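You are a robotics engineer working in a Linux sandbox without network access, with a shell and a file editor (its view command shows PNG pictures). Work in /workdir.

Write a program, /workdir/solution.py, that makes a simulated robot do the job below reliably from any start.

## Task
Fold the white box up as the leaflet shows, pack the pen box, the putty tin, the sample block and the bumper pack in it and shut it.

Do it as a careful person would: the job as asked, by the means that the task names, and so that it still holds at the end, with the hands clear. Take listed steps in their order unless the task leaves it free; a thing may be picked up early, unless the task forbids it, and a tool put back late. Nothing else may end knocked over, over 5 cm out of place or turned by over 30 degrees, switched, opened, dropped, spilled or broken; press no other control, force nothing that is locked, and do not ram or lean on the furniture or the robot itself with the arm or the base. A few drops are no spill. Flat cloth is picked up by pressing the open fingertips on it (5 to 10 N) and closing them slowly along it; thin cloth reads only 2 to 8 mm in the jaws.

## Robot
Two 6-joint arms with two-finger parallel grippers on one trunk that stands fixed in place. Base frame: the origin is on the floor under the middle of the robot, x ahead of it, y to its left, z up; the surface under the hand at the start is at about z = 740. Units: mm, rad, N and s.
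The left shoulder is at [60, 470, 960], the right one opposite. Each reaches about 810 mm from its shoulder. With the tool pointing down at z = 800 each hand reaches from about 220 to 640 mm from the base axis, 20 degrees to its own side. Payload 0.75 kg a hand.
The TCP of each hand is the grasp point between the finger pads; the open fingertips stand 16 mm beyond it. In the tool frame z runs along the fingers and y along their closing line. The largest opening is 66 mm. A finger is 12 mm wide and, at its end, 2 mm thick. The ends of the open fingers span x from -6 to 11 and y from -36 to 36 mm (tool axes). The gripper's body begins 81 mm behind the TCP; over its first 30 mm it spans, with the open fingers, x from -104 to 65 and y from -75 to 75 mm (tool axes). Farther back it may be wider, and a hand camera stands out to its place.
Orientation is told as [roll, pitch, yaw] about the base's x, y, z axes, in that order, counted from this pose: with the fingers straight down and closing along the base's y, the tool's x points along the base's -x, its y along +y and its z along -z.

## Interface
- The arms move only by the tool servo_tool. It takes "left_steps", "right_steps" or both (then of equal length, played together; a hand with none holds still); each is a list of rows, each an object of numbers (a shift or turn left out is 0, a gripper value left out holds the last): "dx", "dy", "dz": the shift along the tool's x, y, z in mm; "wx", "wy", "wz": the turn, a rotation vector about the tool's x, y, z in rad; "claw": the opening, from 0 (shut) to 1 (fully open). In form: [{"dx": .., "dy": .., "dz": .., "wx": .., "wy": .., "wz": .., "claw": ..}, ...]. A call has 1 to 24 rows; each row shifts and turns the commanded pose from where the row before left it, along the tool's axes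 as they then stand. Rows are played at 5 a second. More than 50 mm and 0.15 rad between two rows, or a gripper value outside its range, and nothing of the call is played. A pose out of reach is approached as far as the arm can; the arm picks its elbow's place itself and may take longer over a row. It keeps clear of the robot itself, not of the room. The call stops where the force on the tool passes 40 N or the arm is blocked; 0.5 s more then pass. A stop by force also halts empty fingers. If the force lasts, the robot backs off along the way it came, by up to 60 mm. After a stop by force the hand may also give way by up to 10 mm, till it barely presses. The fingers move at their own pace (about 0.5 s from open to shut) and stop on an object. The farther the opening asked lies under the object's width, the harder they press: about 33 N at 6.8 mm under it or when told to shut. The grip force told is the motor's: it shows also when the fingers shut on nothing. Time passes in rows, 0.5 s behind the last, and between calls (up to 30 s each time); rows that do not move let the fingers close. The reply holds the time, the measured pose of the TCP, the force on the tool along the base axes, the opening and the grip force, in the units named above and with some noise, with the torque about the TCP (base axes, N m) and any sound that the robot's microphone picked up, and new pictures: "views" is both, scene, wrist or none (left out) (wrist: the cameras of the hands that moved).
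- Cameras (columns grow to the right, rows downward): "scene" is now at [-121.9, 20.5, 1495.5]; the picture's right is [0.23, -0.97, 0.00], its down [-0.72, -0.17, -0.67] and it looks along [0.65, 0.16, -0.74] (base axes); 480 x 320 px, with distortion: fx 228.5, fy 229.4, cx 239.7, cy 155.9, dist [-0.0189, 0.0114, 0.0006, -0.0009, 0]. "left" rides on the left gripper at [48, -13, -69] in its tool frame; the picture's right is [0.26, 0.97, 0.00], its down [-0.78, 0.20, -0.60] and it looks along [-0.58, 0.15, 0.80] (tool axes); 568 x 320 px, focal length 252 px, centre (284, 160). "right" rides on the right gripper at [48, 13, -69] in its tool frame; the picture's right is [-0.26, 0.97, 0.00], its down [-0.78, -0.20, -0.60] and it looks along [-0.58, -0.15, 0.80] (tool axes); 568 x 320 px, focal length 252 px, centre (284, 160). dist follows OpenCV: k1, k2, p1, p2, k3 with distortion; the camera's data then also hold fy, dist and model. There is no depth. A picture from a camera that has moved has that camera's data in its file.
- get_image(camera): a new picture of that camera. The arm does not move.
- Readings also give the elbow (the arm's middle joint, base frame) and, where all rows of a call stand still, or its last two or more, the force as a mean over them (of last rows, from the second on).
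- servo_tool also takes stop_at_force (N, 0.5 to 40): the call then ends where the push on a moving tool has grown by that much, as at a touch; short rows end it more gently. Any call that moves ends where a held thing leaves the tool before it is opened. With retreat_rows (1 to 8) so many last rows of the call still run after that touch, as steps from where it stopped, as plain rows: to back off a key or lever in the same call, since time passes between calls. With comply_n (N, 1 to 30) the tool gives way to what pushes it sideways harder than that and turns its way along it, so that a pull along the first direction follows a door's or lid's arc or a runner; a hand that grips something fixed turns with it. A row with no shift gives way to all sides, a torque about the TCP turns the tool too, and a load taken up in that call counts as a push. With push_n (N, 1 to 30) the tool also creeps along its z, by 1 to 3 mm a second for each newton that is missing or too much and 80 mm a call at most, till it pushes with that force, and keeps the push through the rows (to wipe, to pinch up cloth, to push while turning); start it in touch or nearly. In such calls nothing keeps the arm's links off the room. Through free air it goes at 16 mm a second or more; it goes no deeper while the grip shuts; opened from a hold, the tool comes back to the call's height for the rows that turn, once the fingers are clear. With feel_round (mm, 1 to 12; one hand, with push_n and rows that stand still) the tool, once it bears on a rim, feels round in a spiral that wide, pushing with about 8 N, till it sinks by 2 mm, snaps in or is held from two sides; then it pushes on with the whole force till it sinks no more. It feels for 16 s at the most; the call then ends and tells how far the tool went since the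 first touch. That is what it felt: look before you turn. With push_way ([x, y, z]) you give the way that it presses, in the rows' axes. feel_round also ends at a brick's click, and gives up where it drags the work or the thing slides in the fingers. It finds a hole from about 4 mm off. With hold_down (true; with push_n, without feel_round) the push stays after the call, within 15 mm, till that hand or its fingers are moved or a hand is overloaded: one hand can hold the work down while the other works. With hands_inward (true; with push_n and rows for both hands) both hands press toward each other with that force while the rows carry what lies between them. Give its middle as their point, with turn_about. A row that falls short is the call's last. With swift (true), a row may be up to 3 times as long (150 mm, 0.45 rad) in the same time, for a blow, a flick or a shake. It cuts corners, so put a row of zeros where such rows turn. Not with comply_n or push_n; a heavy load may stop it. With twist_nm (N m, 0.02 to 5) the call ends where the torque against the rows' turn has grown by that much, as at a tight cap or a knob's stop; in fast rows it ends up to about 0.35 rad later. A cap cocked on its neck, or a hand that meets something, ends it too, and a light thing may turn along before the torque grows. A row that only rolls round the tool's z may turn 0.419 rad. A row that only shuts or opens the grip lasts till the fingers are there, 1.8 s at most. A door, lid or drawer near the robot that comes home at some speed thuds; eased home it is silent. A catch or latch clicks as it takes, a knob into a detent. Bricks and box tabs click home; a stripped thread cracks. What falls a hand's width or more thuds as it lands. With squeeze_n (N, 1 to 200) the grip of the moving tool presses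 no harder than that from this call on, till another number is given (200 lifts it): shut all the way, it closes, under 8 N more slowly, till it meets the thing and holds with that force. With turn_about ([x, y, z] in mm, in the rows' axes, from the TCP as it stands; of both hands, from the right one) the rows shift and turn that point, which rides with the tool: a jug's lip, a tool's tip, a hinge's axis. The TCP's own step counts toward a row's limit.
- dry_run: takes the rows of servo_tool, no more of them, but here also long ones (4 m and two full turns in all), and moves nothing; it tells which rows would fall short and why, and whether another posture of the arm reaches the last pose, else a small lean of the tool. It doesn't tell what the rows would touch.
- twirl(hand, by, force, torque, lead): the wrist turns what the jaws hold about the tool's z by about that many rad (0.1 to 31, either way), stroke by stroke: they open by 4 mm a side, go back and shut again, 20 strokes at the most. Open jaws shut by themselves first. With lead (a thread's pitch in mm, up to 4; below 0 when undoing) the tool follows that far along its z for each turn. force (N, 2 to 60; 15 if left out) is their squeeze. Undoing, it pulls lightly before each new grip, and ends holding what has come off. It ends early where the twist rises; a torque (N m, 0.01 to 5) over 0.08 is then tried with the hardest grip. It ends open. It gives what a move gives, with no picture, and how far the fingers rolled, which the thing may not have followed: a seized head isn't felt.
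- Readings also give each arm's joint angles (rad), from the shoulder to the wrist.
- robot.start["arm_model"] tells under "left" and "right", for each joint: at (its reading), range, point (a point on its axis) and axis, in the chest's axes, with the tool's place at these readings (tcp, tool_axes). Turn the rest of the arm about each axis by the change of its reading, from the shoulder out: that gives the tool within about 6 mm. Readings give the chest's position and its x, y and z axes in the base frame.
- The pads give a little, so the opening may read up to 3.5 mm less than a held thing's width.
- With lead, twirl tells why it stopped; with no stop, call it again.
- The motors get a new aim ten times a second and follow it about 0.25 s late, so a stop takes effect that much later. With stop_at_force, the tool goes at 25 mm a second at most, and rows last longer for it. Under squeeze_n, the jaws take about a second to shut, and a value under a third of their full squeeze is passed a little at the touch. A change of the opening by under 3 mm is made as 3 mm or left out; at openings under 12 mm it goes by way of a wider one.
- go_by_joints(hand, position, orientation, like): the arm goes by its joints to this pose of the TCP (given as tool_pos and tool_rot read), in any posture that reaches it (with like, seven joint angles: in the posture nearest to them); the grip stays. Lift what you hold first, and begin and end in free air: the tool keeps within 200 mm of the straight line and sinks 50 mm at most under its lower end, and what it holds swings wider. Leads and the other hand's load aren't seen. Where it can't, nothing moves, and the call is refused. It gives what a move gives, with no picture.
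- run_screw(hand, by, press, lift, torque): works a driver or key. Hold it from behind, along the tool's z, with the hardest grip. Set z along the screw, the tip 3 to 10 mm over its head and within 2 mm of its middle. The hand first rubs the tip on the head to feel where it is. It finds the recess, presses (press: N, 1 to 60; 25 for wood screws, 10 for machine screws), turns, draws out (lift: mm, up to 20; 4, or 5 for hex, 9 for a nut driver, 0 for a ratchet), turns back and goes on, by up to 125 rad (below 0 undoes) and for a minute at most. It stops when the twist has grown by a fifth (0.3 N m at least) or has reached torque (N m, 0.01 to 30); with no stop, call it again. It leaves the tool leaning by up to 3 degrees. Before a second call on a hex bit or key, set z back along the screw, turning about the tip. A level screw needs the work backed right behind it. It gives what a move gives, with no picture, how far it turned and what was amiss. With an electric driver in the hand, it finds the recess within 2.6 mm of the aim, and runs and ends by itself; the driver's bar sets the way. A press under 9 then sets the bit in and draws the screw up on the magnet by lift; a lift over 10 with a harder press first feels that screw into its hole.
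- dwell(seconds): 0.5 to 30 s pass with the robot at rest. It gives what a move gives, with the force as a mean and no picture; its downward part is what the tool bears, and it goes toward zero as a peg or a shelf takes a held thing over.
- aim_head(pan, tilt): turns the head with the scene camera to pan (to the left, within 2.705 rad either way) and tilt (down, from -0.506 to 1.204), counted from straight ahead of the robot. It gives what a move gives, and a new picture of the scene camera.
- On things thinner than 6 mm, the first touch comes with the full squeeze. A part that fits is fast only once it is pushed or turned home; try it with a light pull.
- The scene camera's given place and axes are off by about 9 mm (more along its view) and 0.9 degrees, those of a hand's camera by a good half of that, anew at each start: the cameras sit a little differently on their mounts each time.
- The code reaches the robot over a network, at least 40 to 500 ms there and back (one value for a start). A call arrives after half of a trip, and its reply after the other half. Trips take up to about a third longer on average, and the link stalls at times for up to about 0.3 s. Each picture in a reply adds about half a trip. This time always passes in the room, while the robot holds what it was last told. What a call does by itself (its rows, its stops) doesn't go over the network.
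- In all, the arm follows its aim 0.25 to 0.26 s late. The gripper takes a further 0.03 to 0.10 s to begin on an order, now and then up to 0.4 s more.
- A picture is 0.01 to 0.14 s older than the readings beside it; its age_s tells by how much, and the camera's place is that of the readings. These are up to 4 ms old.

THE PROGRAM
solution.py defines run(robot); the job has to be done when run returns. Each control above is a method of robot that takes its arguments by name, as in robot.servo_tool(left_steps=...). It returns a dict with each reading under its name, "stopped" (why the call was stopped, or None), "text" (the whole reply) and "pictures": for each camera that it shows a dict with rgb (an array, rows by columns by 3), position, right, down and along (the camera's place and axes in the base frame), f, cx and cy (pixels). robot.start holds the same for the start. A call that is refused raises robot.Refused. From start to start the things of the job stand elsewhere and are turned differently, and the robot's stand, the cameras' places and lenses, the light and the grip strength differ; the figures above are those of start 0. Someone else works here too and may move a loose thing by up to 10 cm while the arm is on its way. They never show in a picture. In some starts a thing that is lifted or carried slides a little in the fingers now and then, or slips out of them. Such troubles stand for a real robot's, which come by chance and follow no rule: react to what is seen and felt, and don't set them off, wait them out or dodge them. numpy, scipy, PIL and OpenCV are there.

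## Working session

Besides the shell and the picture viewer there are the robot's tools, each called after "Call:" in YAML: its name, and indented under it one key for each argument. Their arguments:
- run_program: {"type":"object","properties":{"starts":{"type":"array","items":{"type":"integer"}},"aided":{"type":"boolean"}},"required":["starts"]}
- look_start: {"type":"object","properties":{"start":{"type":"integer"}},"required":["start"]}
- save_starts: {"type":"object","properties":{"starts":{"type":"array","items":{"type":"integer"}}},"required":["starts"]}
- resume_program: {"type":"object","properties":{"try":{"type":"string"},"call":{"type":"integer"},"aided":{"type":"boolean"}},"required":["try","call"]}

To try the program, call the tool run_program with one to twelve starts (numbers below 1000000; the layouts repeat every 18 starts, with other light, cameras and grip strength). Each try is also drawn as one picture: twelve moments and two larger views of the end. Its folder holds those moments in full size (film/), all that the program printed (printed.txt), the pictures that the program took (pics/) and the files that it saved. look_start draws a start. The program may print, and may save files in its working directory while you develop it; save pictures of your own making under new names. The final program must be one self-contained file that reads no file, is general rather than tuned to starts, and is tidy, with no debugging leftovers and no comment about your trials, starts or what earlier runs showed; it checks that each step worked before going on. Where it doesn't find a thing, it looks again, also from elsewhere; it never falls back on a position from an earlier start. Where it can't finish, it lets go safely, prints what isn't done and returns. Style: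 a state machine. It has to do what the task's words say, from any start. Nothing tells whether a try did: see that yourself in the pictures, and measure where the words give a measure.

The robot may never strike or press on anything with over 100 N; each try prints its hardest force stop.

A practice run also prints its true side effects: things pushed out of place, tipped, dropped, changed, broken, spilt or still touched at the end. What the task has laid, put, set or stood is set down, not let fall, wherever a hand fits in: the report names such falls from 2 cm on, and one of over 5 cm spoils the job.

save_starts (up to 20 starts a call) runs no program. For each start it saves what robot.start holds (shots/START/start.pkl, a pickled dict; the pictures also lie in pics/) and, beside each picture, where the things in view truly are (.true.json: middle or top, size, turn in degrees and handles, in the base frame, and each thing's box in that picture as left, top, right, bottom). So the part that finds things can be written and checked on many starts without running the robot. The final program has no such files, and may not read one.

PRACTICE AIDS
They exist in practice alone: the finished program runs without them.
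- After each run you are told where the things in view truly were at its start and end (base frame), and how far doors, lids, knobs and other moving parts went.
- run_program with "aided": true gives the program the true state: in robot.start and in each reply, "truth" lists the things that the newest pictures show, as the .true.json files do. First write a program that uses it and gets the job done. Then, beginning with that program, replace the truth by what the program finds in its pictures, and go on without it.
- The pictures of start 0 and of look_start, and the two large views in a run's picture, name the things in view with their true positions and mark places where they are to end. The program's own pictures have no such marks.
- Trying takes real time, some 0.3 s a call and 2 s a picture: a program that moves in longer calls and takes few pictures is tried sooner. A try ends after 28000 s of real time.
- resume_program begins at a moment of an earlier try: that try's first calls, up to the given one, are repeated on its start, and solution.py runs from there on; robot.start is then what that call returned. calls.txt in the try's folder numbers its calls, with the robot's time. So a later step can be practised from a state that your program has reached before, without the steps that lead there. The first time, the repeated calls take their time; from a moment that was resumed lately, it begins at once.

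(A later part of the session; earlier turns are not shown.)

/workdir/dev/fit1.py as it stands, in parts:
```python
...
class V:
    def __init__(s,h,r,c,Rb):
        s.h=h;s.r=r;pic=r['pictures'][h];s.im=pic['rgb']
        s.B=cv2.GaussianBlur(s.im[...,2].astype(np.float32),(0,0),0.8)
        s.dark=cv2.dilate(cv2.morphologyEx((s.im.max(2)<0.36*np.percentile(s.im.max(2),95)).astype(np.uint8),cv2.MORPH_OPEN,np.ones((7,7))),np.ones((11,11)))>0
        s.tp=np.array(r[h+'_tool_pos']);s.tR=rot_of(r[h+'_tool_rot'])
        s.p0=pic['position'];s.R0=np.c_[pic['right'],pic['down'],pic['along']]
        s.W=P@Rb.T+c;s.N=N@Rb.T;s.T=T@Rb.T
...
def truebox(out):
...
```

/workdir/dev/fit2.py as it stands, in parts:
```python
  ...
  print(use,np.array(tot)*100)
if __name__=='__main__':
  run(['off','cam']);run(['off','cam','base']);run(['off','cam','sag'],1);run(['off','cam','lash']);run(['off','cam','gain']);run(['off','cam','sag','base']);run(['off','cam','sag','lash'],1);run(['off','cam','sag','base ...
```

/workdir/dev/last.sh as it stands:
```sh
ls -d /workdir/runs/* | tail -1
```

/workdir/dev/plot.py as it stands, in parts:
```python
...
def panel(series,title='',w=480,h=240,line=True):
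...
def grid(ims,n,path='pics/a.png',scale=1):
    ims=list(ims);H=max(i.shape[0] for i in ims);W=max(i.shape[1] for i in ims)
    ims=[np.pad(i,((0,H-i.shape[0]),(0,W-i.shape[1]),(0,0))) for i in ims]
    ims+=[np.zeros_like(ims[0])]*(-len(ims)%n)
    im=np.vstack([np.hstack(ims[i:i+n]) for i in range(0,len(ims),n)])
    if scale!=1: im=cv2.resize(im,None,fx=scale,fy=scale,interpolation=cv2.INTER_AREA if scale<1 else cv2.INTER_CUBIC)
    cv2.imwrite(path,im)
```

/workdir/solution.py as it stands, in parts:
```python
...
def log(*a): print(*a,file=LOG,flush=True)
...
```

```bash
cd /workdir
mkdir -p src; cat > src/10_geometry.py <<'EOF'
"""Fold the white box, pack the four things in it and shut it."""
import itertools

import cv2
import numpy as np
from scipy.spatial.transform import Rotation

# ---------------------------------------------------------------- geometry

TABLE = 740.0
UP = np.array([0.0, 0.0, 1.0])
DOWNWARD = np.diag([-1.0, 1.0, -1.0])
rad, deg, norm = np.radians, np.degrees, np.linalg.norm


class Trouble(Exception):
    """A step could not be done."""


def vec(*values):
    return np.array(values, float)


def unit(v):
    v = np.asarray(v, float)
    return v / (norm(v, axis=-1, keepdims=True) + 1e-12)


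def wrap(angle):
    return (angle + np.pi) % (2 * np.pi) - np.pi


def rot_y(angle):
    c, s = np.cos(angle), np.sin(angle)
    return np.array([[c, 0, s], [0, 1, 0], [-s, 0, c]])


def rot_z(angle):
    c, s = np.cos(angle), np.sin(angle)
    return np.array([[c, -s, 0], [s, c, 0], [0, 0, 1]])


def turn(w):
    """The rotation matrix of a rotation vector."""
    angle = np.sqrt(w[0] ** 2 + w[1] ** 2 + w[2] ** 2) + 1e-12
    k = np.array([[0, -w[2], w[1]], [w[2], 0, -w[0]], [-w[1], w[0], 0]]) / angle
    return np.eye(3) + np.sin(angle) * k + (1 - np.cos(angle)) * k @ k


def rotvec(matrix):
    return Rotation.from_matrix(matrix).as_rotvec()


def frame(z, y):
    """Axes with this z, and a y as near to the given one as it can be."""
    z = unit(z)
    y = unit(y - z * np.dot(y, z))
    return np.column_stack([np.cross(y, z), y, z])


class Pose:
    """A rigid motion: calling it moves points, @ chains two."""

    def __init__(self, p=(0, 0, 0), R=np.eye(3)):
        self.p, self.R = np.asarray(p, float), R

    def __call__(self, points):
        return np.asarray(points, float) @ self.R.T + self.p

    def __matmul__(self, other):
        return Pose(self.R @ other.p + self.p, self.R @ other.R)

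    def back(self, points):
        return (np.asarray(points, float) - self.p) @ self.R

    def inverse(self):
        return Pose(-self.p @ self.R, self.R.T)

    def shifted(self, by):
        return Pose(self.p + by, self.R)

    def toward(self, other, part):
        return Pose(self.p + part * (other.p - self.p), self.R @ turn(part * rotvec(self.R.T @ other.R)))


def about(pivot, w):
    """The turn by the rotation vector w about a point."""
    R = turn(w)
    return Pose(pivot - R @ pivot, R)


# ---------------------------------------------------------------- the arms' build

SIDE = {"left": 1.0, "right": -1.0}
SHOULDER = {hand: vec(60, 470 * side, 960) for hand, side in SIDE.items()}
UPPER_ARM, FOREARM, HAND = vec(59.5, 0, 300), 300.05, 199.75
JOINT_LOW = vec(-3.0, -1.78, 0.33, -3.0, -1.79, -2.97)
JOINT_HIGH = vec(3.0, 1.20, 3.05, 3.0, 2.15, 2.97)
JAW = 66.0


def links(hand, q):
    """The elbow, the wrist and the tool's pose at these joint angles."""
    s = -SIDE[hand]
    R = rot_z(s * q[0]) @ rot_y(q[1])
    elbow = SHOULDER[hand] + R @ UPPER_ARM
    R = R @ rot_y(q[2])
    wrist = elbow + R[:, 2] * FOREARM
    R = R @ rot_z(s * q[3]) @ rot_y(q[4]) @ rot_z(s * q[5])
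    return elbow, wrist, Pose(wrist + R[:, 2] * HAND, R)


def forward(hand, q):
    return links(hand, q)[2]


def postures(hand, pose):
    """The joint angles, wrist bent down and wrist bent up, that give a pose; none if it is too far."""
    s = -SIDE[hand]
    wrist = pose.p - pose.R[:, 2] * HAND - SHOULDER[hand]
    upper, kink = norm(UPPER_ARM), np.arctan2(UPPER_ARM[0], UPPER_ARM[2])
    cosine = (wrist @ wrist - upper ** 2 - FOREARM ** 2) / (2 * upper * FOREARM)
    if abs(cosine) > 1:
        return []
    bend, waist = np.arccos(cosine), np.arctan2(wrist[1], wrist[0])
    lean = (np.arctan2(np.hypot(wrist[0], wrist[1]), wrist[2]) - kink
            - np.arctan2(FOREARM * np.sin(bend), upper + FOREARM * cosine))
    M = (rot_z(waist) @ rot_y(lean + bend + kink)).T @ pose.R
    return [vec(s * waist, lean, bend + kink, s * np.arctan2(k * M[1, 2], k * M[0, 2]),
                k * np.arccos(np.clip(M[2, 2], -1, 1)), s * np.arctan2(k * M[2, 1], -k * M[2, 0])) for k in (1, -1)]


def nearest_posture(hand, pose, near):
    found = postures(hand, pose)
    return min(found, key=lambda q: abs(wrap(q - near)).sum()) if found else None


def in_range(q):
    return q is not None and bool((q > JOINT_LOW).all() and (q < JOINT_HIGH).all())


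def gravity_load(q):
    """How hard the arm's weight bears on each joint, 1 being about the most."""
    slope = q[1] + q[2]
    hand = np.sin(slope) * np.cos(q[4]) + np.cos(slope) * np.sin(q[4]) * np.cos(q[3])
    return vec(0, 0.78 * np.sin(q[1] + 0.2) + 0.19 * np.sin(slope) + 0.03 * hand, 0.7 * np.sin(slope) + 0.3 * hand,
               -np.sin(slope) * np.sin(q[4]) * np.sin(q[3]),
               np.cos(slope) * np.sin(q[4]) + np.sin(slope) * np.cos(q[4]) * np.cos(q[3]), 0)


def fingertip(opening=0.0, side=0.0):
    """The middle of a finger's end in the tool's frame."""
    return vec(3.8, side * opening / 2, 15.9)


def tip_at(point, R, tip=fingertip()):
    """The tool's pose that puts a point of the hand at a place."""
    return Pose(point - R @ tip, R)
EOF
cat > src/20_rig.py <<'EOF'


# ---------------------------------------------------------------- moving the arms

JOINT_PLAY = vec(3.5, 10.5, 7.5, 2, 2, 6) / 1000
JOINT_DROOP = vec(0, 28, 12, 10, 9, 0) / 1000


class Arm:
    """One arm: where it is wanted, what it was told, and how its readings differ from the truth."""

    def __init__(self, rig, name):
        self.rig, self.name = rig, name
        self.errors = np.zeros(14)    # six joint offsets, two sags, the camera's shift and turn on its mount
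        self.lead = np.zeros(6)       # which way each joint last went
        self.trim = np.zeros(6)
        self.claw = self.opening() / JAW
        self.told = self.read_pose()
        self.q = self.joints()

    def read_pose(self):
        reply = self.rig.reply
        R = Rotation.from_euler("xyz", reply[self.name + "_tool_rot"]).as_matrix() @ DOWNWARD
        return Pose(reply[self.name + "_tool_pos"], R)

    def read_joints(self):
        return np.delete(self.rig.reply[self.name + "_joint angles"], 2)

    def opening(self):
        return self.rig.reply[self.name + "_opening"]

    def force(self):
        return np.array(self.rig.reply[self.name + "_ft_force"])

    def offsets(self, q, errors=None):
        errors = self.errors if errors is None else errors
        return errors[:6] + vec(0, errors[6], errors[7], 0, 0, 0) * gravity_load(q)

    def joints(self):
        q = self.read_joints()
        return q + self.offsets(q)

    def pose(self):
        """Where the tool is."""
        return forward(self.name, self.joints())

    def aim(self):
        """Where the tool is wanted."""
        return forward(self.name, self.q)

    def row_to(self, q):
        """The row that takes the arm to these true joint angles, with friction and droop made up for."""
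        self.lead = np.clip(self.lead + (q - self.q) / 0.001, -1, 1)
        self.q = q
        told = forward(self.name, q - self.offsets(q) - JOINT_DROOP * gravity_load(q)
                       + JOINT_PLAY * self.lead + self.trim)
        step = self.told.inverse() @ told
        self.told = told
        return dict(zip(("dx", "dy", "dz", "wx", "wy", "wz"), map(float, [*step.p, *rotvec(step.R)])))

    def through(self, poses, step=25.0, start=None):
        """Joint angles along straight lines through these poses, or None where that is out of reach."""
        q = self.q if start is None else start
        here, path = forward(self.name, q), []
        for pose in poses:
            count = int(max(norm(pose.p - here.p), 250 * norm(rotvec(here.R.T @ pose.R))) / step) + 1
            for i in range(1, count + 1):
                before, q = q, nearest_posture(self.name, here.toward(pose, i / count), q)
                if not in_range(q) or abs(q - before).max() > 0.7:
                    return None
                path.append(q)
            here = pose
        return path

    def swing(self, goal, start=None):
        """Joint angles on the direct way to a posture."""
        start = self.q if start is None else start
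        marks = [forward(self.name, q) for q in np.linspace(start, goal, 9)]
        longest = max(max(norm(a.p - b.p) / 32, norm(rotvec(a.R.T @ b.R)) / 0.11) for a, b in zip(marks, marks[1:]))
        return list(np.linspace(start, goal, int(max(8 * longest, abs(goal - start).max() / 0.2)) + 2)[1:])


class Rig:
    """The robot with its two arms and its newest readings."""

    def __init__(self, robot):
        self.robot, self.reply = robot, robot.start
        self.arms = {name: Arm(self, name) for name in SIDE}

    def call(self, control, **arguments):
        reply = getattr(self.robot, control)(**arguments)
        if "time" in reply:
            self.reply = reply
        return reply

    def anchor(self, arm, pose):
        """Go to an absolute pose in free air, so that the commanded pose is known exactly."""
        self.call("go_by_joints", hand=arm.name, position=pose.p.tolist(),
                  orientation=Rotation.from_matrix(pose.R @ DOWNWARD).as_euler("xyz").tolist(),
                  like=list(self.reply[arm.name + "_joint angles"]))
        arm.told, arm.q, arm.lead = pose, arm.joints(), np.zeros(6)

    def play(self, paths, claws=None):
        """Play joint paths of one arm or both; claws holds an opening, or one for each row."""
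        count = max(len(path) for path in paths.values())
        for first in range(0, count, 24):
            steps = {}
            for arm, path in paths.items():
                claw = np.atleast_1d((claws or {}).get(arm, []))
                rows = steps[arm.name + "_steps"] = []
                for i in range(first, min(first + 24, count)):
                    rows.append(arm.row_to(path[min(i, len(path) - 1)]))
                    if len(claw):
                        arm.claw = rows[-1]["claw"] = float(claw[min(i, len(claw) - 1)])
            self.call("servo_tool", **steps)

    def move(self, arm, *poses, step=25.0, claw=None):
        path = arm.through(poses, step)
        if path is None:
            raise Trouble(f"the {arm.name} hand can't reach")
        self.play({arm: path}, None if claw is None else {arm: claw})

    def shift(self, arm, by, **how):
        self.move(arm, arm.aim().shifted(by), **how)

    def settle(self, *arms, within=1.2):
        """In free air, trim the commands till the tools are where they are wanted."""
        for _ in range(3):
            off = [arm for arm in arms if norm(arm.pose().p - arm.aim().p) > within]
            if not off:
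                return
            for arm in off:
                miss = arm.q - arm.joints()
                miss[abs(miss) < 0.0012] = 0
                arm.trim += 0.9 * miss
                arm.lead = np.clip(arm.lead + miss / 0.0015, -1, 1)
            self.play({arm: [arm.q] for arm in off})
EOF
cat > src/30_box.py <<'EOF'


# ---------------------------------------------------------------- the box

CARD = 741.2


def mirrored(half):
    return half + [(-x, y) for x, y in half[::-1]]


def box_panels():
    """Each panel's parent, crease point, crease axis and outline on the flat blank (y toward the lid)."""
    panels = {
        "base": (None, (0, 0), (1, 0), mirrored([(91.5, -96.5), (91.5, 96.5)])),
        "front": ("base", (0, -96.5), (-1, 0), mirrored([(93.8, -145.6), (93.8, -96.5)])),
        "rim": ("front", (0, -145.6), (-1, 0), mirrored([(89.3, -152.3), (89.3, -145.6)])),
        "inner": ("rim", (0, -152.3), (-1, 0), mirrored([(86.8, -197.6), (89.3, -152.3)])),
        "back": ("base", (0, 96.5), (1, 0), mirrored([(90.7, 96.5), (90.7, 145.8)])),
        "lid": ("back", (0, 145.8), (1, 0), mirrored([(87.3, 145.8), (87.3, 328.4)])),
        "flap": ("lid", (0, 328.4), (1, 0), mirrored([(82.2, 328.4), (71, 369)])),
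    }
    for s, mark in ((1, "+"), (-1, "-")):
        def sided(points):
            return [(s * x, y) for x, y in points[::s]]
        panels["side" + mark] = ("base", (s * 91.5, 0), (0, -s),
                                 sided([(91.5, -93), (141, -93), (141, 93), (91.5, 93)]))
        panels["front ear" + mark] = ("side" + mark, (s * 117, -93), (-1, 0),
                                      sided([(95.3, -93), (95.3, -151.5), (129, -151.5), (139, -132), (139, -93)]))
        panels["back ear" + mark] = ("side" + mark, (s * 117, 93), (1, 0),
                                     sided([(93.5, 93), (139, 93), (138.5, 128.3), (127.8, 148.4), (93.5, 148.4)]))
        panels["wing" + mark] = ("lid", (s * 87.5, 237), (0, -s),
                                 sided([(87.5, 150.8), (97, 154), (107, 163), (117, 177), (126.6, 196.4),
                                        (126.5, 305.7), (87.5, 321)]))
    return {name: (parent, vec(*pivot, 0), vec(*axis, 0), np.array([(x, y, 0.0) for x, y in outline]))
            for name, (parent, pivot, axis, outline) in panels.items()}


PANELS = box_panels()
CREASES = [name for name in PANELS if name != "base"]


class Box:
    """Where the box lies on the table, and each crease's angle in degrees."""

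    def __init__(self, x, y, yaw, angles=None):
        self.place = vec(x, y, yaw)
        self.angles = dict.fromkeys(CREASES, 0.0)
        self.angles.update(angles or {})

    def pose(self):
        return Pose((*self.place[:2], CARD), rot_z(self.place[2]))

    def folded(self, angles):
        return Box(*self.place, {**self.angles, **angles})

    def frames(self):
        """For each panel, the motion that takes the flat blank's points to where they are."""
        frames = {"base": self.pose()}
        for name in CREASES:
            parent, pivot, axis, _ = PANELS[name]
            frames[name] = frames[parent] @ about(pivot, axis * rad(self.angles[name]))
        return frames


def inside_by(outline, points):
    """How far points lie within a convex outline that runs anticlockwise; negative outside."""
    along = unit(np.roll(outline, -1, 0) - outline)[:, :2]
    inward = along[:, ::-1] * (-1, 1)
    return (points[..., :2] @ inward.T - (outline[:, :2] * inward).sum(1)).min(-1)


def cut_edges():
    """Points along the blank's cut edges: panel, place, direction, and the free width beside each."""
    runs = []
    for name, (_, _, _, outline) in PANELS.items():
        runs += [(name, a, b, None) for a, b in zip(outline, np.roll(outline, -1, 0))]
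    for x in (-69, 32.5):
        runs += [("base", vec(x, -86, 0), vec(x + 36.5, -86, 0), 4.5),
                 ("base", vec(x + 36.5, -90.5, 0), vec(x, -90.5, 0), 4.5)]
    found = []
    for name, a, b, gap in runs:
        along = unit(b - a)
        count = max(1, round(norm(b - a) / 5))
        for i in range(count):
            point = a + (b - a) * (i + 0.5) / count
            if point[1] < -197 and 34 < abs(point[0]) < 68:
                point[1] = -200.4
            beside = point + np.outer(np.arange(0.7, 30), np.cross(along, UP))
            covered = np.any([inside_by(panel[3], beside) > -0.2 for panel in PANELS.values()], 0)
            free = gap or (float(covered.argmax()) if covered.any() else 99.0)
            if free > 0:
                found.append((name, point, along, free))
    return [np.array(column) for column in zip(*found)]


EDGE_PANEL, EDGE_POINT, EDGE_ALONG, EDGE_FREE = cut_edges()
EDGES_OF = {name: np.flatnonzero(EDGE_PANEL == name) for name in PANELS}


def placed(frames, flat=EDGE_POINT):
    """Where points that belong to the cut edges are."""
    points = np.empty_like(flat)
    for name, rows in EDGES_OF.items():
        points[rows] = frames[name](flat[rows])
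    return points
EOF
cat > src/40_vision.py <<'EOF'


# ---------------------------------------------------------------- seeing

ARM_ERRORS = vec(.012, .012, .012, .035, .02, .05, .005, .008, 5, 4, 5, .007, .007, .007)
HEAD_ERRORS = vec(6, 6, 9, .012, .012, .012)


def camera_mount(hand):
    s = -SIDE[hand]
    return Pose((47.9, 12.8 * s, -69), frame(vec(-0.5767, -0.1527 * s, 0.8025), vec(-0.7759, -0.2052 * s, -0.5966)))


def nudge(errors):
    return Pose(errors[:3], turn(errors[3:]))


class View:
    """A picture with its camera; arm is None for the scene camera."""

    def __init__(self, picture, arm, head_errors):
        self.arm, self.rgb = arm, np.asarray(picture["rgb"], np.uint8)
        self.focal = vec(picture["f"], picture.get("fy", picture["f"]))
        self.centre = vec(picture["cx"], picture["cy"]) - 0.5
        self.dist = picture.get("dist")
        self.given = Pose(picture["position"], frame(np.array(picture["along"]), np.array(picture["down"])))
        if arm:
            self.q, self.opening = arm.read_joints(), max(arm.opening(), 0.0)
        self.camera = self.true_camera(arm.errors if arm else head_errors)
        smooth = cv2.GaussianBlur(self.rgb.astype(np.float32), (0, 0), 0.8 if arm else 0.5)
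        self.blue, self.value = np.ascontiguousarray(smooth[..., 2]), smooth.max(2)
        self.paleness = smooth[..., 2] / (smooth[..., 0] + 1)
        self.bright = np.percentile(self.value, 95)
        size = 5 if arm else 2
        dark = cv2.morphologyEx(np.uint8(self.value < (0.33 if arm else 0.5) * self.bright), cv2.MORPH_OPEN,
                                np.ones((size + 1, size + 1)))
        self.hidden = cv2.dilate(dark, np.ones((2 * size + 1, 2 * size + 1)))

    def true_mount(self, errors):
        return camera_mount(self.arm.name) @ nudge(errors[8:])

    def true_camera(self, errors):
        if not self.arm:
            return self.given @ nudge(errors)
        return forward(self.arm.name, self.q + self.arm.offsets(self.q, errors)) @ self.true_mount(errors)

    def project(self, points, camera=None):
        local = (camera or self.camera).back(points)
        xy = local[..., :2] / np.maximum(local[..., 2:], 1.0)
        if self.dist is not None:
            k1, k2, p1, p2 = self.dist[:4]
            r2 = np.minimum((xy ** 2).sum(-1, keepdims=True), 4.0)
            xy = (xy * (1 + k1 * r2 + k2 * r2 ** 2) + 2 * xy.prod(-1, keepdims=True) * (p1, p2)
                  + (r2 + 2 * xy ** 2) * (p2, p1))
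        return xy * self.focal + self.centre


def sample(image, pixels, outside=0):
    pixels = np.clip(pixels, -1e4, 1e4).astype(np.float32)
    flat = pixels.ndim == 2
    pixels = pixels[None] if flat else pixels
    found = cv2.remap(image, pixels[..., 0], pixels[..., 1], cv2.INTER_LINEAR, borderValue=outside)
    return found[0] if flat else found


def find_steps(image, hidden, pixels, normals, reach, least):
    """Along each normal, where the picture darkens most: whether there is such a step, and its pixel."""
    offsets = np.arange(-reach - 2, reach + 3)
    lines = pixels[:, None] + normals[:, None] * offsets[:, None]
    profile = sample(image, lines)
    blind = sample(hidden, lines, 255) > 0
    blind = blind[:, :-2] | blind[:, 2:]
    fall = profile[:, :-2] - profile[:, 2:]
    k = np.argmax((fall * ~blind * (1 - 0.3 * (offsets[1:-1] / reach) ** 2))[:, 1:-1], 1) + 1
    rows = np.arange(len(k))
    a, b, c = fall[rows, k - 1], fall[rows, k], fall[rows, k + 1]
    shift = offsets[k + 1] + np.clip(0.5 * (a - c) / (a - 2 * b + c - 1e-6), -1, 1)
    found = (b > least) & (b >= a) & (b >= c) & ~blind[rows, k] & ~blind[:, reach + 1]
    return found, pixels + normals * shift[:, None]


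def solve(blocks, x, prior, spread, scale, rounds=3):
    """Robust Gauss-Newton. Each block is (indices of the unknowns that it depends on, function of x)."""
    x = x.copy()
    for _ in range(rounds):
        H, g = np.diag(spread ** -2.0), (x - prior) / spread ** 2
        for indices, misses in blocks:
            r = misses(x)
            if not len(r):
                continue
            J = np.empty((len(r), len(indices)))
            for column, i in enumerate(indices):
                moved = x.copy()
                moved[i] += spread[i] * 1e-3
                J[:, column] = (misses(moved) - r) / (spread[i] * 1e-3)
            weight = 0.15 / (scale ** 2 + r ** 2)
            H[np.ix_(indices, indices)] += J.T @ (J * weight[:, None])
            g[indices] += J.T @ (r * weight)
        x -= np.linalg.solve(H, g)
    return x, np.sqrt(np.diag(np.linalg.inv(H)))


def table_map(view, height, cell):
    """The picture laid out on a level plane, with each cell's place."""
    x, y = np.meshgrid(np.arange(0, 900, cell), np.arange(-750, 750, cell), indexing="ij")
    places = np.dstack([x, y, np.full(x.shape, height)]).astype(float)
    return sample(view.rgb, view.project(places)).astype(np.float32), places


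def find_blank(view):
    """The flat blank in a picture of the scene, or None."""
    cell = 5
    colour, places = table_map(view, CARD, cell)
    paleness = colour[..., 2] / (colour[..., 0] + 1)
    middle = (abs(places[..., 0] - 450) < 220) & (abs(places[..., 1]) < 420)
    white_level = np.percentile(colour[middle, 2], 95)
    lit = colour[..., 0] > 0.6 * white_level
    split = cv2.threshold(np.uint8(np.clip(paleness[middle & lit] * 200, 0, 255)), 0, 1, cv2.THRESH_OTSU)[0] / 200
    white = np.float32((paleness > split) & (colour[..., 2] > 0.78 * white_level))
    wood = np.float32(lit & (paleness <= split))
    half, best = 70, (0.0, None)
    pad = lambda image: np.pad(image, half)
    for yaw in rad(np.arange(-180, 180, 3)):
        shape = np.zeros((2 * half + 1, 2 * half + 1), np.float32)
        for _, _, _, outline in PANELS.values():
            corners = ((outline - (0, 85, 0)) @ rot_z(yaw).T)[:, 1::-1] / cell + half
            cv2.fillConvexPoly(shape, np.int32(corners * 16), 1.0, shift=4)
        border = cv2.dilate(shape, np.ones((7, 7))) - shape
        score = (cv2.matchTemplate(pad(white - 2 * wood), shape, cv2.TM_CCORR)
                 - 2 * cv2.matchTemplate(pad(white), border, cv2.TM_CCORR)) / shape.sum()
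        at = np.unravel_index(score.argmax(), score.shape)
        if score[at] > best[0]:
            best = (score[at], Box(*(places[at] - rot_z(yaw) @ (0, 85, 0))[:2], yaw))
    return best[1] if best[0] > 0.35 else None


def edge_pixels(view, frames, camera=None):
    """The cut edges in a picture: pixels, outward normals, and how many pixels a millimetre of card covers."""
    pixels = view.project(placed(frames), camera)
    normals = unit(view.project(placed(frames, EDGE_POINT + EDGE_ALONG), camera) - pixels)[:, ::-1] * (1, -1)
    outward = view.project(placed(frames, EDGE_POINT + np.cross(EDGE_ALONG, UP)), camera) - pixels
    gain = (outward * normals).sum(1)
    return pixels, normals * np.sign(gain)[:, None], abs(gain)


def finger_edges(hand, opening):
    """Points on the fingers' outline as the hand's camera sees it, and the outline's direction there."""
    corners = np.array([(17.25, 18.22, -25), (8.85, 0.66, 15.9), (8.85, -0.11, 15.9), (-1.31, -0.11, 15.9),
                        (-15.5, 3.7, -25)]) + (0, opening / 2, 0)
    points, along = [], []
    for s in (1, -1):
        for a, b, count in [(0, 1, 14), (2, 3, 6), (3, 4, 14)][:3 if opening > 40 else 1]:
            a, b = corners[a] * (1, s, 1), corners[b] * (1, s, 1)
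            points += list(np.linspace(a, b, count + 2)[1:-1])
            along += [s * unit(b - a)] * count
    return np.array(points), np.array(along)


def calibrate(views, arms, box):
    """Fit the arms' and the cameras' errors and the flat blank's place to pictures of the blank and the fingers.

    Returns the scene camera's errors and the median miss in pixels."""
    spread = np.concatenate([(30, 30, 0.1), HEAD_ERRORS] + [ARM_ERRORS] * len(arms))
    prior = np.concatenate([box.place, np.zeros(len(spread) - 3)])
    share = {None: np.arange(3, 9), **{arm: 9 + 14 * i + np.arange(14) for i, arm in enumerate(arms)}}

    def blank_block(view, x, reach):
        own = share[view.arm]
        camera, frames = view.true_camera(x[own]), Box(*x[:3]).frames()
        pixels, normals, gain = edge_pixels(view, frames, camera)
        found, seen = find_steps(view.blue, view.hidden, pixels, normals, reach, 0.08 * view.bright)
        found &= (gain * EDGE_FREE > 4) & (camera.back(placed(frames))[:, 2] > 20)
        flat, normals, seen = EDGE_POINT[found] + 0.8 * UP, normals[found], seen[found]
        return np.r_[0:3, own], lambda x: (
            (view.project(Box(*x[:3]).pose()(flat), view.true_camera(x[own])) - seen) * normals).sum(1)

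    def finger_block(view, x, reach):
        own = share[view.arm]
        points, along = finger_edges(view.arm.name, view.opening)
        pixels = view.project(points, view.true_mount(x[own]))
        normals = unit(view.project(points + along, view.true_mount(x[own])) - pixels)[:, ::-1] * (1, -1)
        shade = np.minimum(view.value, (0.45 if reach > 4 else 1.0) * view.bright).astype(np.float32)
        found, seen = find_steps(shade, np.zeros_like(view.hidden), pixels, normals, reach, 0.08 * view.bright)
        points, normals, seen = points[found], normals[found], seen[found]
        return own[8:], lambda x: 0.5 * ((view.project(points, view.true_mount(x[own])) - seen) * normals).sum(1)

    x = prior.copy()
    for reach in (6, 4, 3):
        x, _ = solve([blank_block(view, x, reach) for view in views if not view.arm], x, prior, spread, reach / 4)
    for reach in (40, 32, 24, 16, 10, 6, 4):
        blanks = [blank_block(view, x, reach if view.arm else 3) for view in views]
        fingers = [finger_block(view, x, reach) for view in views if view.arm]
        x, _ = solve(blanks + fingers, x, prior, spread, reach / 6)
    box.place = x[:3]
    for arm in arms:
        arm.errors = x[share[arm]]
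        arm.q = arm.joints()
    worst = max(np.median(abs(np.concatenate([misses(x) for view, (_, misses) in zip(views, blanks)
                                              if view.arm is arm] + [[99.0]]))) for arm in arms)
    return x[3:9], worst
EOF
cat > dev/load.py <<'EOF'
import glob,sys,pickle
sys.path.insert(0,'/workdir/dev')
for _f in sorted(glob.glob('/workdir/src/*.py')): exec(compile(open(_f).read(),_f,'exec'))
from plot import panel,grid
np.set_printoptions(precision=1,suppress=True,linewidth=200,legacy='1.25')
class FakeRobot:
    def __init__(s,start): s.start=start
EOF
cat > dev/t5.py <<'EOF'
from load import *
import json,time
for st in range(18):
    s=pickle.load(open(f'shots/{st}/start.pkl','rb'));t0=time.time()
    b=find_blank(View(s['pictures']['scene'],None,np.zeros(6)))
    t=json.load(open(f'shots/{st}/pics/000_scene.true.json'))['things'][0]
    print(st,b and (b.place[:2]-t['centre'][:2],round(deg(b.place[2])-t['yaw'])),round(time.time()-t0,1),end=' | ')
print()
from fit1 import truebox
for st in[7,8,4]:
    out,D,sc=pickle.load(open(f'runs/009_start{st}/out.pkl','rb'));c,Rb=truebox(out)
    ref=None
    for sel in[out,out[::5],out[1::5],out[4::7]]:
        rig=Rig(FakeRobot(out[0][1]));vs=[View(sc['pictures']['scene'],None,np.zeros(6))];box=find_blank(vs[0]);t0=time.time()
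        for h,r in sel: rig.reply=r;vs.append(View(r['pictures'][h],rig.arms[h],None))
        he,w=calibrate(vs,list(rig.arms.values()),box)
        P=[]
        for h,r in out: rig.reply=r;P.append(box.pose().back(rig.arms[h].pose()(fingertip())))
        P=np.array(P)
        if ref is None: ref=P
        print(st,len(sel),round(w,2),box.place[:2]-c[:2],(P-ref).mean(0),(P-ref).std(0),rig.arms['left'].errors[:8]*1000,rig.arms['right'].errors[:8]*1000,round(time.time()-t0,1))
EOF
python3 dev/t5.py
```

```text
0 (array([-0.5, 23.9]), -1) 0.5 | 1 (array([23.7, 24.8]), 0) 0.4 | 2 (array([-6.4, -3.7]), 2) 0.4 | 3 (array([11.4, -8.9]), 0) 0.4 | 4 (array([ 7.3, 10.2]), 2) 0.4 | 5 (array([3.3, 7.2]), -1) 0.4 | 6 (array([ 1. , -0.1]), 0) 0.4 | 7 (array([-1.6, 12.1]), -1) 0.4 | 8 (array([ 7.4, -2.9]), 1) 0.4 | 9 (array([10.9, -0.5]), 0) 0.4 | 10 (array([-13. , -21.1]), -2) 0.4 | 11 (array([-2.4, -2.7]), 0) 0.4 | 12 (array([11. , -2.1]), 0) 0.4 | 13 (array([-2., 12.]), 0) 0.4 | 14 (array([-6.3, -5.1]), -1) 0.4 | 15 (array([ 3.5, 17.6]), -2) 0.5 | 16 (array([-6.5,  1.4]), -1) 0.4 | 17 (array([-2.4,  7.3]), 1) 0.4 | 
7 72 0.65 [ 0.25 -3.78] [0. 0. 0.] [0. 0. 0.] [ -0.72   1.47 -10.32  29.52 -10.96  65.13   2.21   8.39] [-4.05  4.13 -4.43 -6.29 19.22 37.99 -2.92  5.97] 8.0
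7 15 0.47 [ 0.82 -3.73] [ 0.15 -0.15  0.  ] [0.15 0.36 0.59] [ -1.27   1.38 -13.92  27.81 -10.31  61.57   7.15   7.79] [-4.56  7.14  0.03 -7.54 19.24 41.79 -6.13 -2.29] 1.6
7 15 0.44 [-0.35 -3.32] [-0.02 -0.32 -0.5 ] [0.46 0.36 0.71] [  0.01   5.69 -14.62  29.76 -12.35  66.88  -1.12  16.82] [-1.9  -3.16  1.79 -8.45 20.04 42.27  5.39 -1.74] 1.7
7 10 0.41 [ 1.5  -1.52] [-0.14 -1.35  0.06] [1.41 0.52 1.39] [ -5.07   4.87 -11.81  31.25 -10.46  61.57   5.16   3.36] [-3.86 -3.16  1.27 -8.59 15.03 43.04  1.96  1.35] 1.1
8 72 0.63 [-0.3  -3.32] [0. 0. 0.] [0. 0. 0.] [-4.99  5.36 -6.41 29.62  1.97 31.66 -6.43  1.34] [ 18.19   5.43  -4.25 -59.17  -6.43 -45.95  -1.3   10.21] 7.9
8 15 0.43 [-1.26 -3.47] [-0.28 -0.14  0.86] [0.56 0.8  0.37] [-6.74  2.51 -3.3  32.45  8.57 27.29 -4.63 -5.26] [ 18.83  -5.88   5.97 -58.34  -9.91 -42.02   5.63   8.37] 1.7
8 15 0.47 [-0.44 -3.08] [ 0.53  0.09 -0.26] [0.35 0.19 0.35] [-5.03  3.28 -3.82 27.57  2.14 35.13 -3.91 -1.92] [ 18.06   5.5   -0.42 -58.44  -6.48 -48.     1.6    1.4 ] 1.7
8 10 0.32 [ 1.25 -1.82] [ 0.27 -0.55 -1.68] [0.41 0.61 0.72] [-6.9   7.71 -8.47 25.6   3.85 39.61 -1.3  -2.39] [ 18.    13.06 -11.68 -61.34  -3.43 -47.69   2.58   3.07] 1.2
4 72 0.57 [-2.84 -1.13] [0. 0. 0.] [0. 0. 0.] [ 12.96   6.65  -5.8  -25.74  11.12  35.28  -2.03   0.9 ] [ -1.59   9.5  -12.01   7.71  30.73  19.06  -3.72   1.61] 8.0
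4 15 0.4 [-3.32 -0.11] [-0.49 -0.55  0.76] [0.41 0.52 1.19] [ 12.51  -0.01  -2.39 -25.14   8.56  37.71   3.1    5.6 ] [-0.66  3.29 -6.08  8.14 29.86 19.38 -4.37  0.97] 1.7
4 15 0.33 [-3.32 -1.76] [-0.65 -0.14  0.13] [0.47 0.39 0.42] [ 17.55   3.49  -0.5  -30.21   6.96  41.8   -2.41  -0.75] [-1.78  2.27 -8.01  7.99 27.85 20.42  0.52  6.01] 1.7
4 10 0.36 [-0.74  1.55] [-1.33 -0.26  1.04] [1.1  0.43 0.84] [  8.24   4.23  -6.8  -28.7    9.74  35.67  -1.69   5.88] [  1.19   3.07 -16.21   5.31  29.66  22.94   3.04   2.59] 1.2
```

```bash
cd /workdir; cat > src/50_planning.py <<'EOF'


# ---------------------------------------------------------------- keeping clear

HAND_BALLS = np.array([(0, y, -93, 21) for y in (-58, -30, 0, 30, 58)] + [
    (0, 0, -130, 34), (0, 0, -170, 34), (0, 0, -200, 40), (-83, 0, -114, 31), (-48, 0, -120, 20), (52, 0, -74, 20)],
    float)
FINGER_BALLS = np.array([(3.8, 1, 11, 4), (3, 4, 2, 6.5), (2, 7, -10, 11), (1, 11, -28, 16), (0, 12, -55, 20)])
DECK_FRONT, DECK_TOP = 165.0, 840.0


def arm_balls(hand, q, opening):
    """Balls that cover an arm, fingers first: their middles and radii."""
    elbow, wrist, tool = links(hand, q)
    finger = FINGER_BALLS + (0, opening / 2, 0, 0)
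    balls = np.vstack([finger, finger * (1, -1, 1, 1), HAND_BALLS])
    return np.vstack([tool(balls[:, :3]), np.linspace(wrist, elbow, 7)[1:]]), np.r_[balls[:, 3], [38.0] * 6]


class Obstacles:
    """What an arm must keep off: table, deck, leaflet, the other arm and the box."""

    def __init__(self, arm, other, box, leaflet):
        self.arm, self.leaflet = arm, leaflet
        self.other = arm_balls(other.name, other.q, other.claw * JAW)
        self.frames = box.frames() if box else {}

    def gaps(self, q, opening=None):
        """Each ball's distance from the table, from the box, and from all the rest."""
        middles, radii = arm_balls(self.arm.name, q, self.arm.claw * JAW if opening is None else opening)
        rest = (norm(middles[:, None] - self.other[0], axis=2) - self.other[1]).min(1)
        rest = np.minimum(rest, np.maximum(middles[:, 0] - DECK_FRONT, middles[:, 2] - DECK_TOP))
        if self.leaflet:
            local = self.leaflet.back(middles)
            beside = np.maximum(abs(local[:, 1]) - 200, local[:, 2] - 280)
            rest = np.minimum(rest, np.maximum(0.2 * local[:, 2] - local[:, 0], beside))
        box = np.full(len(radii), 1e3)
        for name, placing in self.frames.items():
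            local = placing.back(middles)
            box = np.minimum(box, np.hypot(local[:, 2], np.minimum(inside_by(PANELS[name][3], local), 0)))
        return middles[:, 2] - TABLE - radii, box - radii, rest - radii

    def room(self, q):
        table, box, rest = self.gaps(q)
        return min(table.min() - 20, box.min(), rest.min())

    def route(self, goal, start=None):
        """A clear joint path to a posture: direct if it can be, else by way of one or two others."""
        arm = self.arm
        start = arm.q if start is None else start
        ends = [(forward(arm.name, q).p, self.room(q)) for q in (start, goal)]

        def leg(a, b):
            path = arm.swing(b, a)
            for q in np.linspace(a, b, 2 * len(path) + 1)[1:]:
                place = forward(arm.name, q).p
                if self.room(q) < min([18.0] + [room - 1 + 0.15 * norm(place - p) for p, room in ends]):
                    return None
            return path

        direct = leg(start, goal)
        if direct:
            return direct
        chance = np.random.default_rng(0)
        outs, ins = [], []
        for attempt in range(300):
            scatter = min(1.0, attempt / 60)
            part = (0, 1, 0.5)[attempt % 3] if attempt < 18 else chance.uniform()
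            via = (start + part * (goal - start) + scatter * chance.normal(size=6) * (0.3, 0.2, 0.3, 0.4, 0.3, 0.4)
                   - vec(0, 0.08 + 0.07 * (attempt // 3 % 6), 0, 0, 0, 0))
            if not in_range(via):
                continue
            out, into = leg(start, via), leg(via, goal)
            if out and into:
                return out + into
            for other, rest in (ins if out else outs if into else [])[-4:]:
                link = leg(via, other) if out else leg(other, via)
                if link:
                    return out + link + rest if out else rest + link + into
            if out or into:
                (outs if out else ins).append((via, out or into))
        raise Trouble(f"no clear way for the {arm.name} arm")


def leaning(hand, point, out, sideways=0.0, roll=0.0):
    """Tool axes at a point: fingers down, leaning away from the shoulder and sideways."""
    away = point - SHOULDER[hand]
    return rot_z(np.arctan2(away[1], away[0])) @ turn(vec(sideways, -out, 0)) @ DOWNWARD @ rot_z(roll)


def survey_postures(arm, box, obstacles):
    """Postures from which the hand's camera sees the flat blank so that its pictures tell the arm's errors."""
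    chance = np.random.default_rng(1)
    points, along = box.pose()(EDGE_POINT[EDGE_FREE > 9]), EDGE_ALONG[EDGE_FREE > 9] @ box.pose().R.T
    mount, known, chosen = camera_mount(arm.name), np.eye(14), []

    def camera(q, errors):
        return forward(arm.name, q + arm.offsets(q, errors)) @ mount @ nudge(errors[8:])

    def information(q):
        eye = camera(q, np.zeros(14))
        local = eye.back(points)
        u, v = (local[:, :2] / np.maximum(local[:, 2:], 1)).T
        seen = (abs(u) < 1.0) & (abs(v) < 0.55) & ((v < -0.25) | (abs(u) < 0.25))
        if seen.sum() < 50:
            return np.zeros((14, 14))
        normals = unit(np.cross(local[seen], along[seen] @ eye.R))
        J = np.hstack([normals, np.cross(local[seen], normals)]) * 250 / norm(local[seen], axis=1)[:, None]
        steps = [eye.inverse() @ camera(q, errors) for errors in np.diag(ARM_ERRORS)]
        K = np.array([np.r_[step.p, step.R[2, 1], step.R[0, 2], step.R[1, 0]] for step in steps]).T
        doubt = np.linalg.inv(0.3 * J.T @ J + 1e-6 * np.eye(6)) + np.diag([0.3] * 3 + [4e-6] * 3)
        return K.T @ np.linalg.solve(doubt, K)

    for roll in (0, 0.9, 1.7, 2.4, 0.4, -0.9, -1.7, -2.4):
        candidates = []
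        for _ in range(1500):
            place = box.pose()(chance.uniform((-170, -260, 65), (140, 380, 170)))
            R = leaning(arm.name, place, chance.uniform(-0.3, 0.8), chance.uniform(-0.6, 0.6),
                        roll + chance.uniform(-0.3, 0.3))
            q = (postures(arm.name, Pose(place, R)) or [None])[0]
            if in_range(q) and q[4] > 0.35 and abs(q[3]) < 1.3 and q[2] > 0.5 and obstacles.room(q) > 30:
                candidates.append((q, information(q)))
                if len(candidates) == 50:
                    break
        if candidates:
            q, gained = max(candidates, key=lambda c: np.linalg.slogdet(known + c[1])[1])
            known = known + gained
            chosen.append(q)
    return chosen
EOF
cat > src/60_job.py <<'EOF'


# ---------------------------------------------------------------- the job

class Job:
    def __init__(self, robot):
        self.rig = Rig(robot)
        self.left, self.right = self.rig.arms["left"], self.rig.arms["right"]
        self.head_errors = np.zeros(6)
        self.box = self.leaflet = None

    def other(self, arm):
        return self.right if arm is self.left else self.left

    def obstacles(self, arm):
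        return Obstacles(arm, self.other(arm), self.box, self.leaflet)

    def view(self, arm=None):
        name = arm.name if arm else "scene"
        return View(self.rig.call("get_image", camera=name)["pictures"][name], arm, self.head_errors)

    def travel(self, arm, q, claw=None):
        self.rig.play({arm: self.obstacles(arm).route(q) + [q]}, None if claw is None else {arm: claw})

    def rest_pose(self, arm):
        return Pose((300, 480 * SIDE[arm.name], 1000), DOWNWARD)

    def rest(self, arm):
        self.travel(arm, postures(arm.name, self.rest_pose(arm))[0])

    def survey(self):
        rig = self.rig
        for arm in rig.arms.values():
            rig.anchor(arm, self.rest_pose(arm))
        rig.call("aim_head", pan=0.0, tilt=0.85)
        views = [self.view()]
        self.box = find_blank(views[0])
        self.leaflet = Pose((self.box.place[0] + 220, self.box.place[1], TABLE))
        for arm in rig.arms.values():
            for q in survey_postures(arm, self.box, self.obstacles(arm)):
                self.travel(arm, q)
                views.append(self.view(arm))
            self.rest(arm)
        self.head_errors, miss = calibrate(views, list(rig.arms.values()), self.box)
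        note("calibrated", miss, self.box.place)
EOF
cat > dev/harness.py <<'EOF'


# ---- development harness
import pickle, base64, time, traceback
np.set_printoptions(precision=1,suppress=True,linewidth=200,legacy='1.25')
LOG=open('log.txt','w')
def note(*a): print(*a,file=LOG,flush=True)
TRUE={'left side':'side-','right side':'side+','left front ear':'front ear-','right front ear':'front ear+','left back ear':'back ear-','right back ear':'back ear+','front wall':'front','wall top':'rim','inner wall':'inner','back wall':'back','lid':'lid','left lid wing':'wing-','right lid wing':'wing+','lid flap':'flap'}
SHORT=lambda n:n.replace('front ear','fe').replace('back ear','be').replace('side','s').replace('wing','w')
class DEV: n=0; truth={}; fresh=set(); job=None; snaps={}; views=[]; said=''; quiet=False
def tsum():
    d=DEV.truth
    s=' '.join(f"{SHORT(v)}={d['white box '+k]['now']:.0f}" for k,v in TRUE.items() if 'white box '+k in DEV.fresh and abs(d['white box '+k]['now'])>1.4)
    b=d.get('white box')
    s=('[%.0f %.0f %.0f y%.0f t%.0f] '%(*b['centre'],b['yaw'],b['tilt']) if b else '')+s
    if s==DEV.said: return ''
    DEV.said=s; return s
def true_angles(): return {v:DEV.truth['white box '+k]['now'] for k,v in TRUE.items() if 'white box '+k in DEV.truth}
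def pack(v):
    if isinstance(v,Arm): return ('@arm',v.name)
    if isinstance(v,dict): return {pack(k):pack(x) for k,x in v.items()}
    if isinstance(v,list): return [pack(x) for x in v]
    if isinstance(v,np.ndarray): return v.copy()
    if type(v).__name__ in('Pose','Box','Thing','Room'): return ('@obj',type(v).__name__,pack(v.__dict__))
    return v
def unpack(v,job):
    if isinstance(v,tuple) and len(v) and isinstance(v[0],str) and v[0]=='@arm': return job.rig.arms[v[1]]
    if isinstance(v,tuple) and len(v) and isinstance(v[0],str) and v[0]=='@obj':
        c=globals()[v[1]];o=c.__new__(c);o.__dict__.update(unpack(v[2],job));return o
    if isinstance(v,dict): return {unpack(k,job):unpack(x,job) for k,x in v.items()}
    if isinstance(v,list): return [unpack(x,job) for x in v]
    return v
def mark(name):
    job=DEV.job
    job.rig.call('dwell',seconds=0.5)
    s={'n':DEV.n,'job':pack({k:v for k,v in job.__dict__.items() if k!='rig'}),'arms':{h:pack({k:v for k,v in a.__dict__.items() if k!='rig'}) for h,a in job.rig.arms.items()},'truth':dict(DEV.truth)}
    DEV.snaps[name]=s;pickle.dump(DEV.snaps,open('snaps.pkl','wb'));note('==== MARK',name,'call',DEV.n,'t',job.rig.reply['time'])
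_call=Rig.call
def _logged(self,control,**kw):
    r=_call(self,control,**kw);DEV.n+=1
    if 'truth' in r:
        DEV.fresh={t['name'] for t in r['truth']};DEV.truth.update({t['name']:t for t in r['truth']})
    if DEV.quiet and not r['stopped']: return r
    extra=[l for l in r['text'].split('\n') if (l.split(':')[0] not in r or 'sound' in l or 'hear' in l) and 'mean' not in l]
    s=''
    for h,a in self.arms.items():
        if h+'_steps' in kw:
            m,w=a.pose(),a.aim();B=DEV.job.box.pose() if DEV.job.box else Pose()
            s+=f" {h[0].upper()}{len(kw[h+'_steps'])} {B.back(m(fingertip())).round(0).astype(int)} e{((m(fingertip())-w(fingertip()))@B.R).round(1)} F{(a.force()@B.R).round().astype(int)} o{a.opening():.0f}"
            if abs(a.joints()-a.q).max()>.15: s+=f' POSTURE{a.joints()} {a.q}'
    t=tsum()
    if s or t or extra: note(DEV.n,' '.join((s or control).split()),r['stopped'] or '',extra or '',t)
    return r
Rig.call=_logged
_view=Job.view
def _seen(self,arm=None):
    v=_view(self,arm)
    DEV.views.append({'n':DEV.n,'arm':arm and arm.name,'png':cv2.imencode('.png',v.rgb)[1],'cam':{'f':v.focal[0],'fy':v.focal[1],'cx':v.centre[0]+.5,'cy':v.centre[1]+.5,'dist':v.dist,'position':v.given.p,'along':v.given.R[:,2],'down':v.given.R[:,1]},'reply':{k:x for k,x in self.rig.reply.items() if k not in('pictures','truth','text')},'errors':{h:a.errors.copy() for h,a in self.rig.arms.items()},'head':self.head_errors.copy(),'box':pack(self.box),'truth':{k:DEV.truth[k] for k in DEV.fresh}})
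    return v
Job.view=_seen
def run(robot):
    job=DEV.job=Job(robot)
    s=SNAP and pickle.loads(base64.b64decode(SNAP))
    if s and robot.start.get('time',1)>0:
        job.__dict__.update(unpack(s['job'],job));DEV.n=s['n'];DEV.truth=s['truth']
        for h,a in job.rig.arms.items(): a.__dict__.update(unpack(s['arms'][h],job))
    try: experiment(job)
    except Exception: note(traceback.format_exc()[-900:])
    pickle.dump(DEV.views,open('views.pkl','wb'))
EOF
cat > dev/build.py <<'EOF'
# usage: build.py experiment.py [run_dir mark]
import sys,glob,pickle,base64
s=''.join(open(f).read() for f in sorted(glob.glob('/workdir/src/*.py')))
snap=None
if len(sys.argv)>2:
    d=glob.glob('/workdir/runs/'+sys.argv[2]+'*')[0]
    m=pickle.load(open(d+'/snaps.pkl','rb'))[sys.argv[3]];snap=base64.b64encode(pickle.dumps(m));print('resume',d,'call',m['n'])
if len(sys.argv)>1: s+=open('/workdir/dev/harness.py').read()+f'\nSNAP={snap!r}\n'+open(sys.argv[1]).read()
compile(s,'solution.py','exec');open('/workdir/solution.py','w').write(s)
EOF
cat > dev/show.py <<'EOF'
# usage: show.py run(prefix or -) cols scale n1 n2 ... (call numbers; none = all)
from load import *
def rundir(a): return sorted(glob.glob('/workdir/runs/'+('' if a=='-' else a)+'*'))[-1 if a=='-' else 0]
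def getviews(a): return pickle.load(open(rundir(a)+'/views.pkl','rb'))
def mkview(d):
    rig=Rig(FakeRobot(d['reply']))
    for h,a in rig.arms.items(): a.errors=d['errors'][h];a.q=a.joints()
    v=View({**d['cam'],'rgb':cv2.imdecode(d['png'],1)},d['arm'] and rig.arms[d['arm']],d['head']);v.rig=rig;return v
def mkbox(d): b=d['box'][2];return Box(*b['place'],b['angles'])
def crop(v,d,im,k=1):
    if d['arm']: return np.ascontiguousarray(im[::-1,::-1])
    u=v.project(mkbox(d).pose()([0,50,50])).astype(int) if d['box'] else (240,160)
    x,y=np.clip(u[0]-95,0,290),np.clip(u[1]-60,0,210)
    return cv2.resize(im[y*k:(y+107)*k,x*k:(x+190)*k],(568,320),interpolation=cv2.INTER_CUBIC)
if __name__=='__main__':
    ns=list(map(int,sys.argv[4:]));ims=[]
    for d in getviews(sys.argv[1]):
        if ns and (d['n'] not in ns if ns[0]>0 else d['n']<-ns[0]): continue
        v=mkview(d);im=crop(v,d,v.rgb[...,::-1]);cv2.putText(im,f"{d['n']} {d['arm'] or ''}",(5,20),0,.7,(0,255,255),2);ims.append(im)
    grid(ims,int(sys.argv[2]),scale=float(sys.argv[3]))
EOF
cat > dev/e.py <<'EOF'
def experiment(job):
    DEV.quiet=True; job.survey(); DEV.quiet=False; mark('cal')
    rig,L,R=job.rig,job.left,job.right;B=job.box.pose()
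    p=B([0,70,0]);Rl=leaning('left',p,0.1)
    job.travel(L,postures('left',tip_at(p+25*UP,Rl))[0],claw=0);rig.settle(L)
    rig.move(L,tip_at(p+6*UP,Rl),step=8)
    for i in range(7): rig.shift(L,-2*UP)
    job.view()
    t=0.35;Rr=B.R@frame(vec(np.sin(t),0,-np.cos(t)),vec(-1,0,0));tip=fingertip(66,1)
    job.travel(R,postures('right',tip_at(B([-148,-60,25]),Rr,tip))[0]);rig.settle(R)
    rig.move(R,tip_at(B([-148,-60,4]),Rr,tip),step=8)
    for i in range(4): rig.shift(R,-1.5*UP)
    job.view(R);job.view()
    for i in range(8): rig.shift(R,B.R@[2,0,0])
    job.view(R);job.view()
    for i in range(5): rig.shift(R,B.R@[.5,0,3])
    job.view(R);job.view()
EOF
python3 dev/build.py dev/e.py
```

```text
(no output)
```

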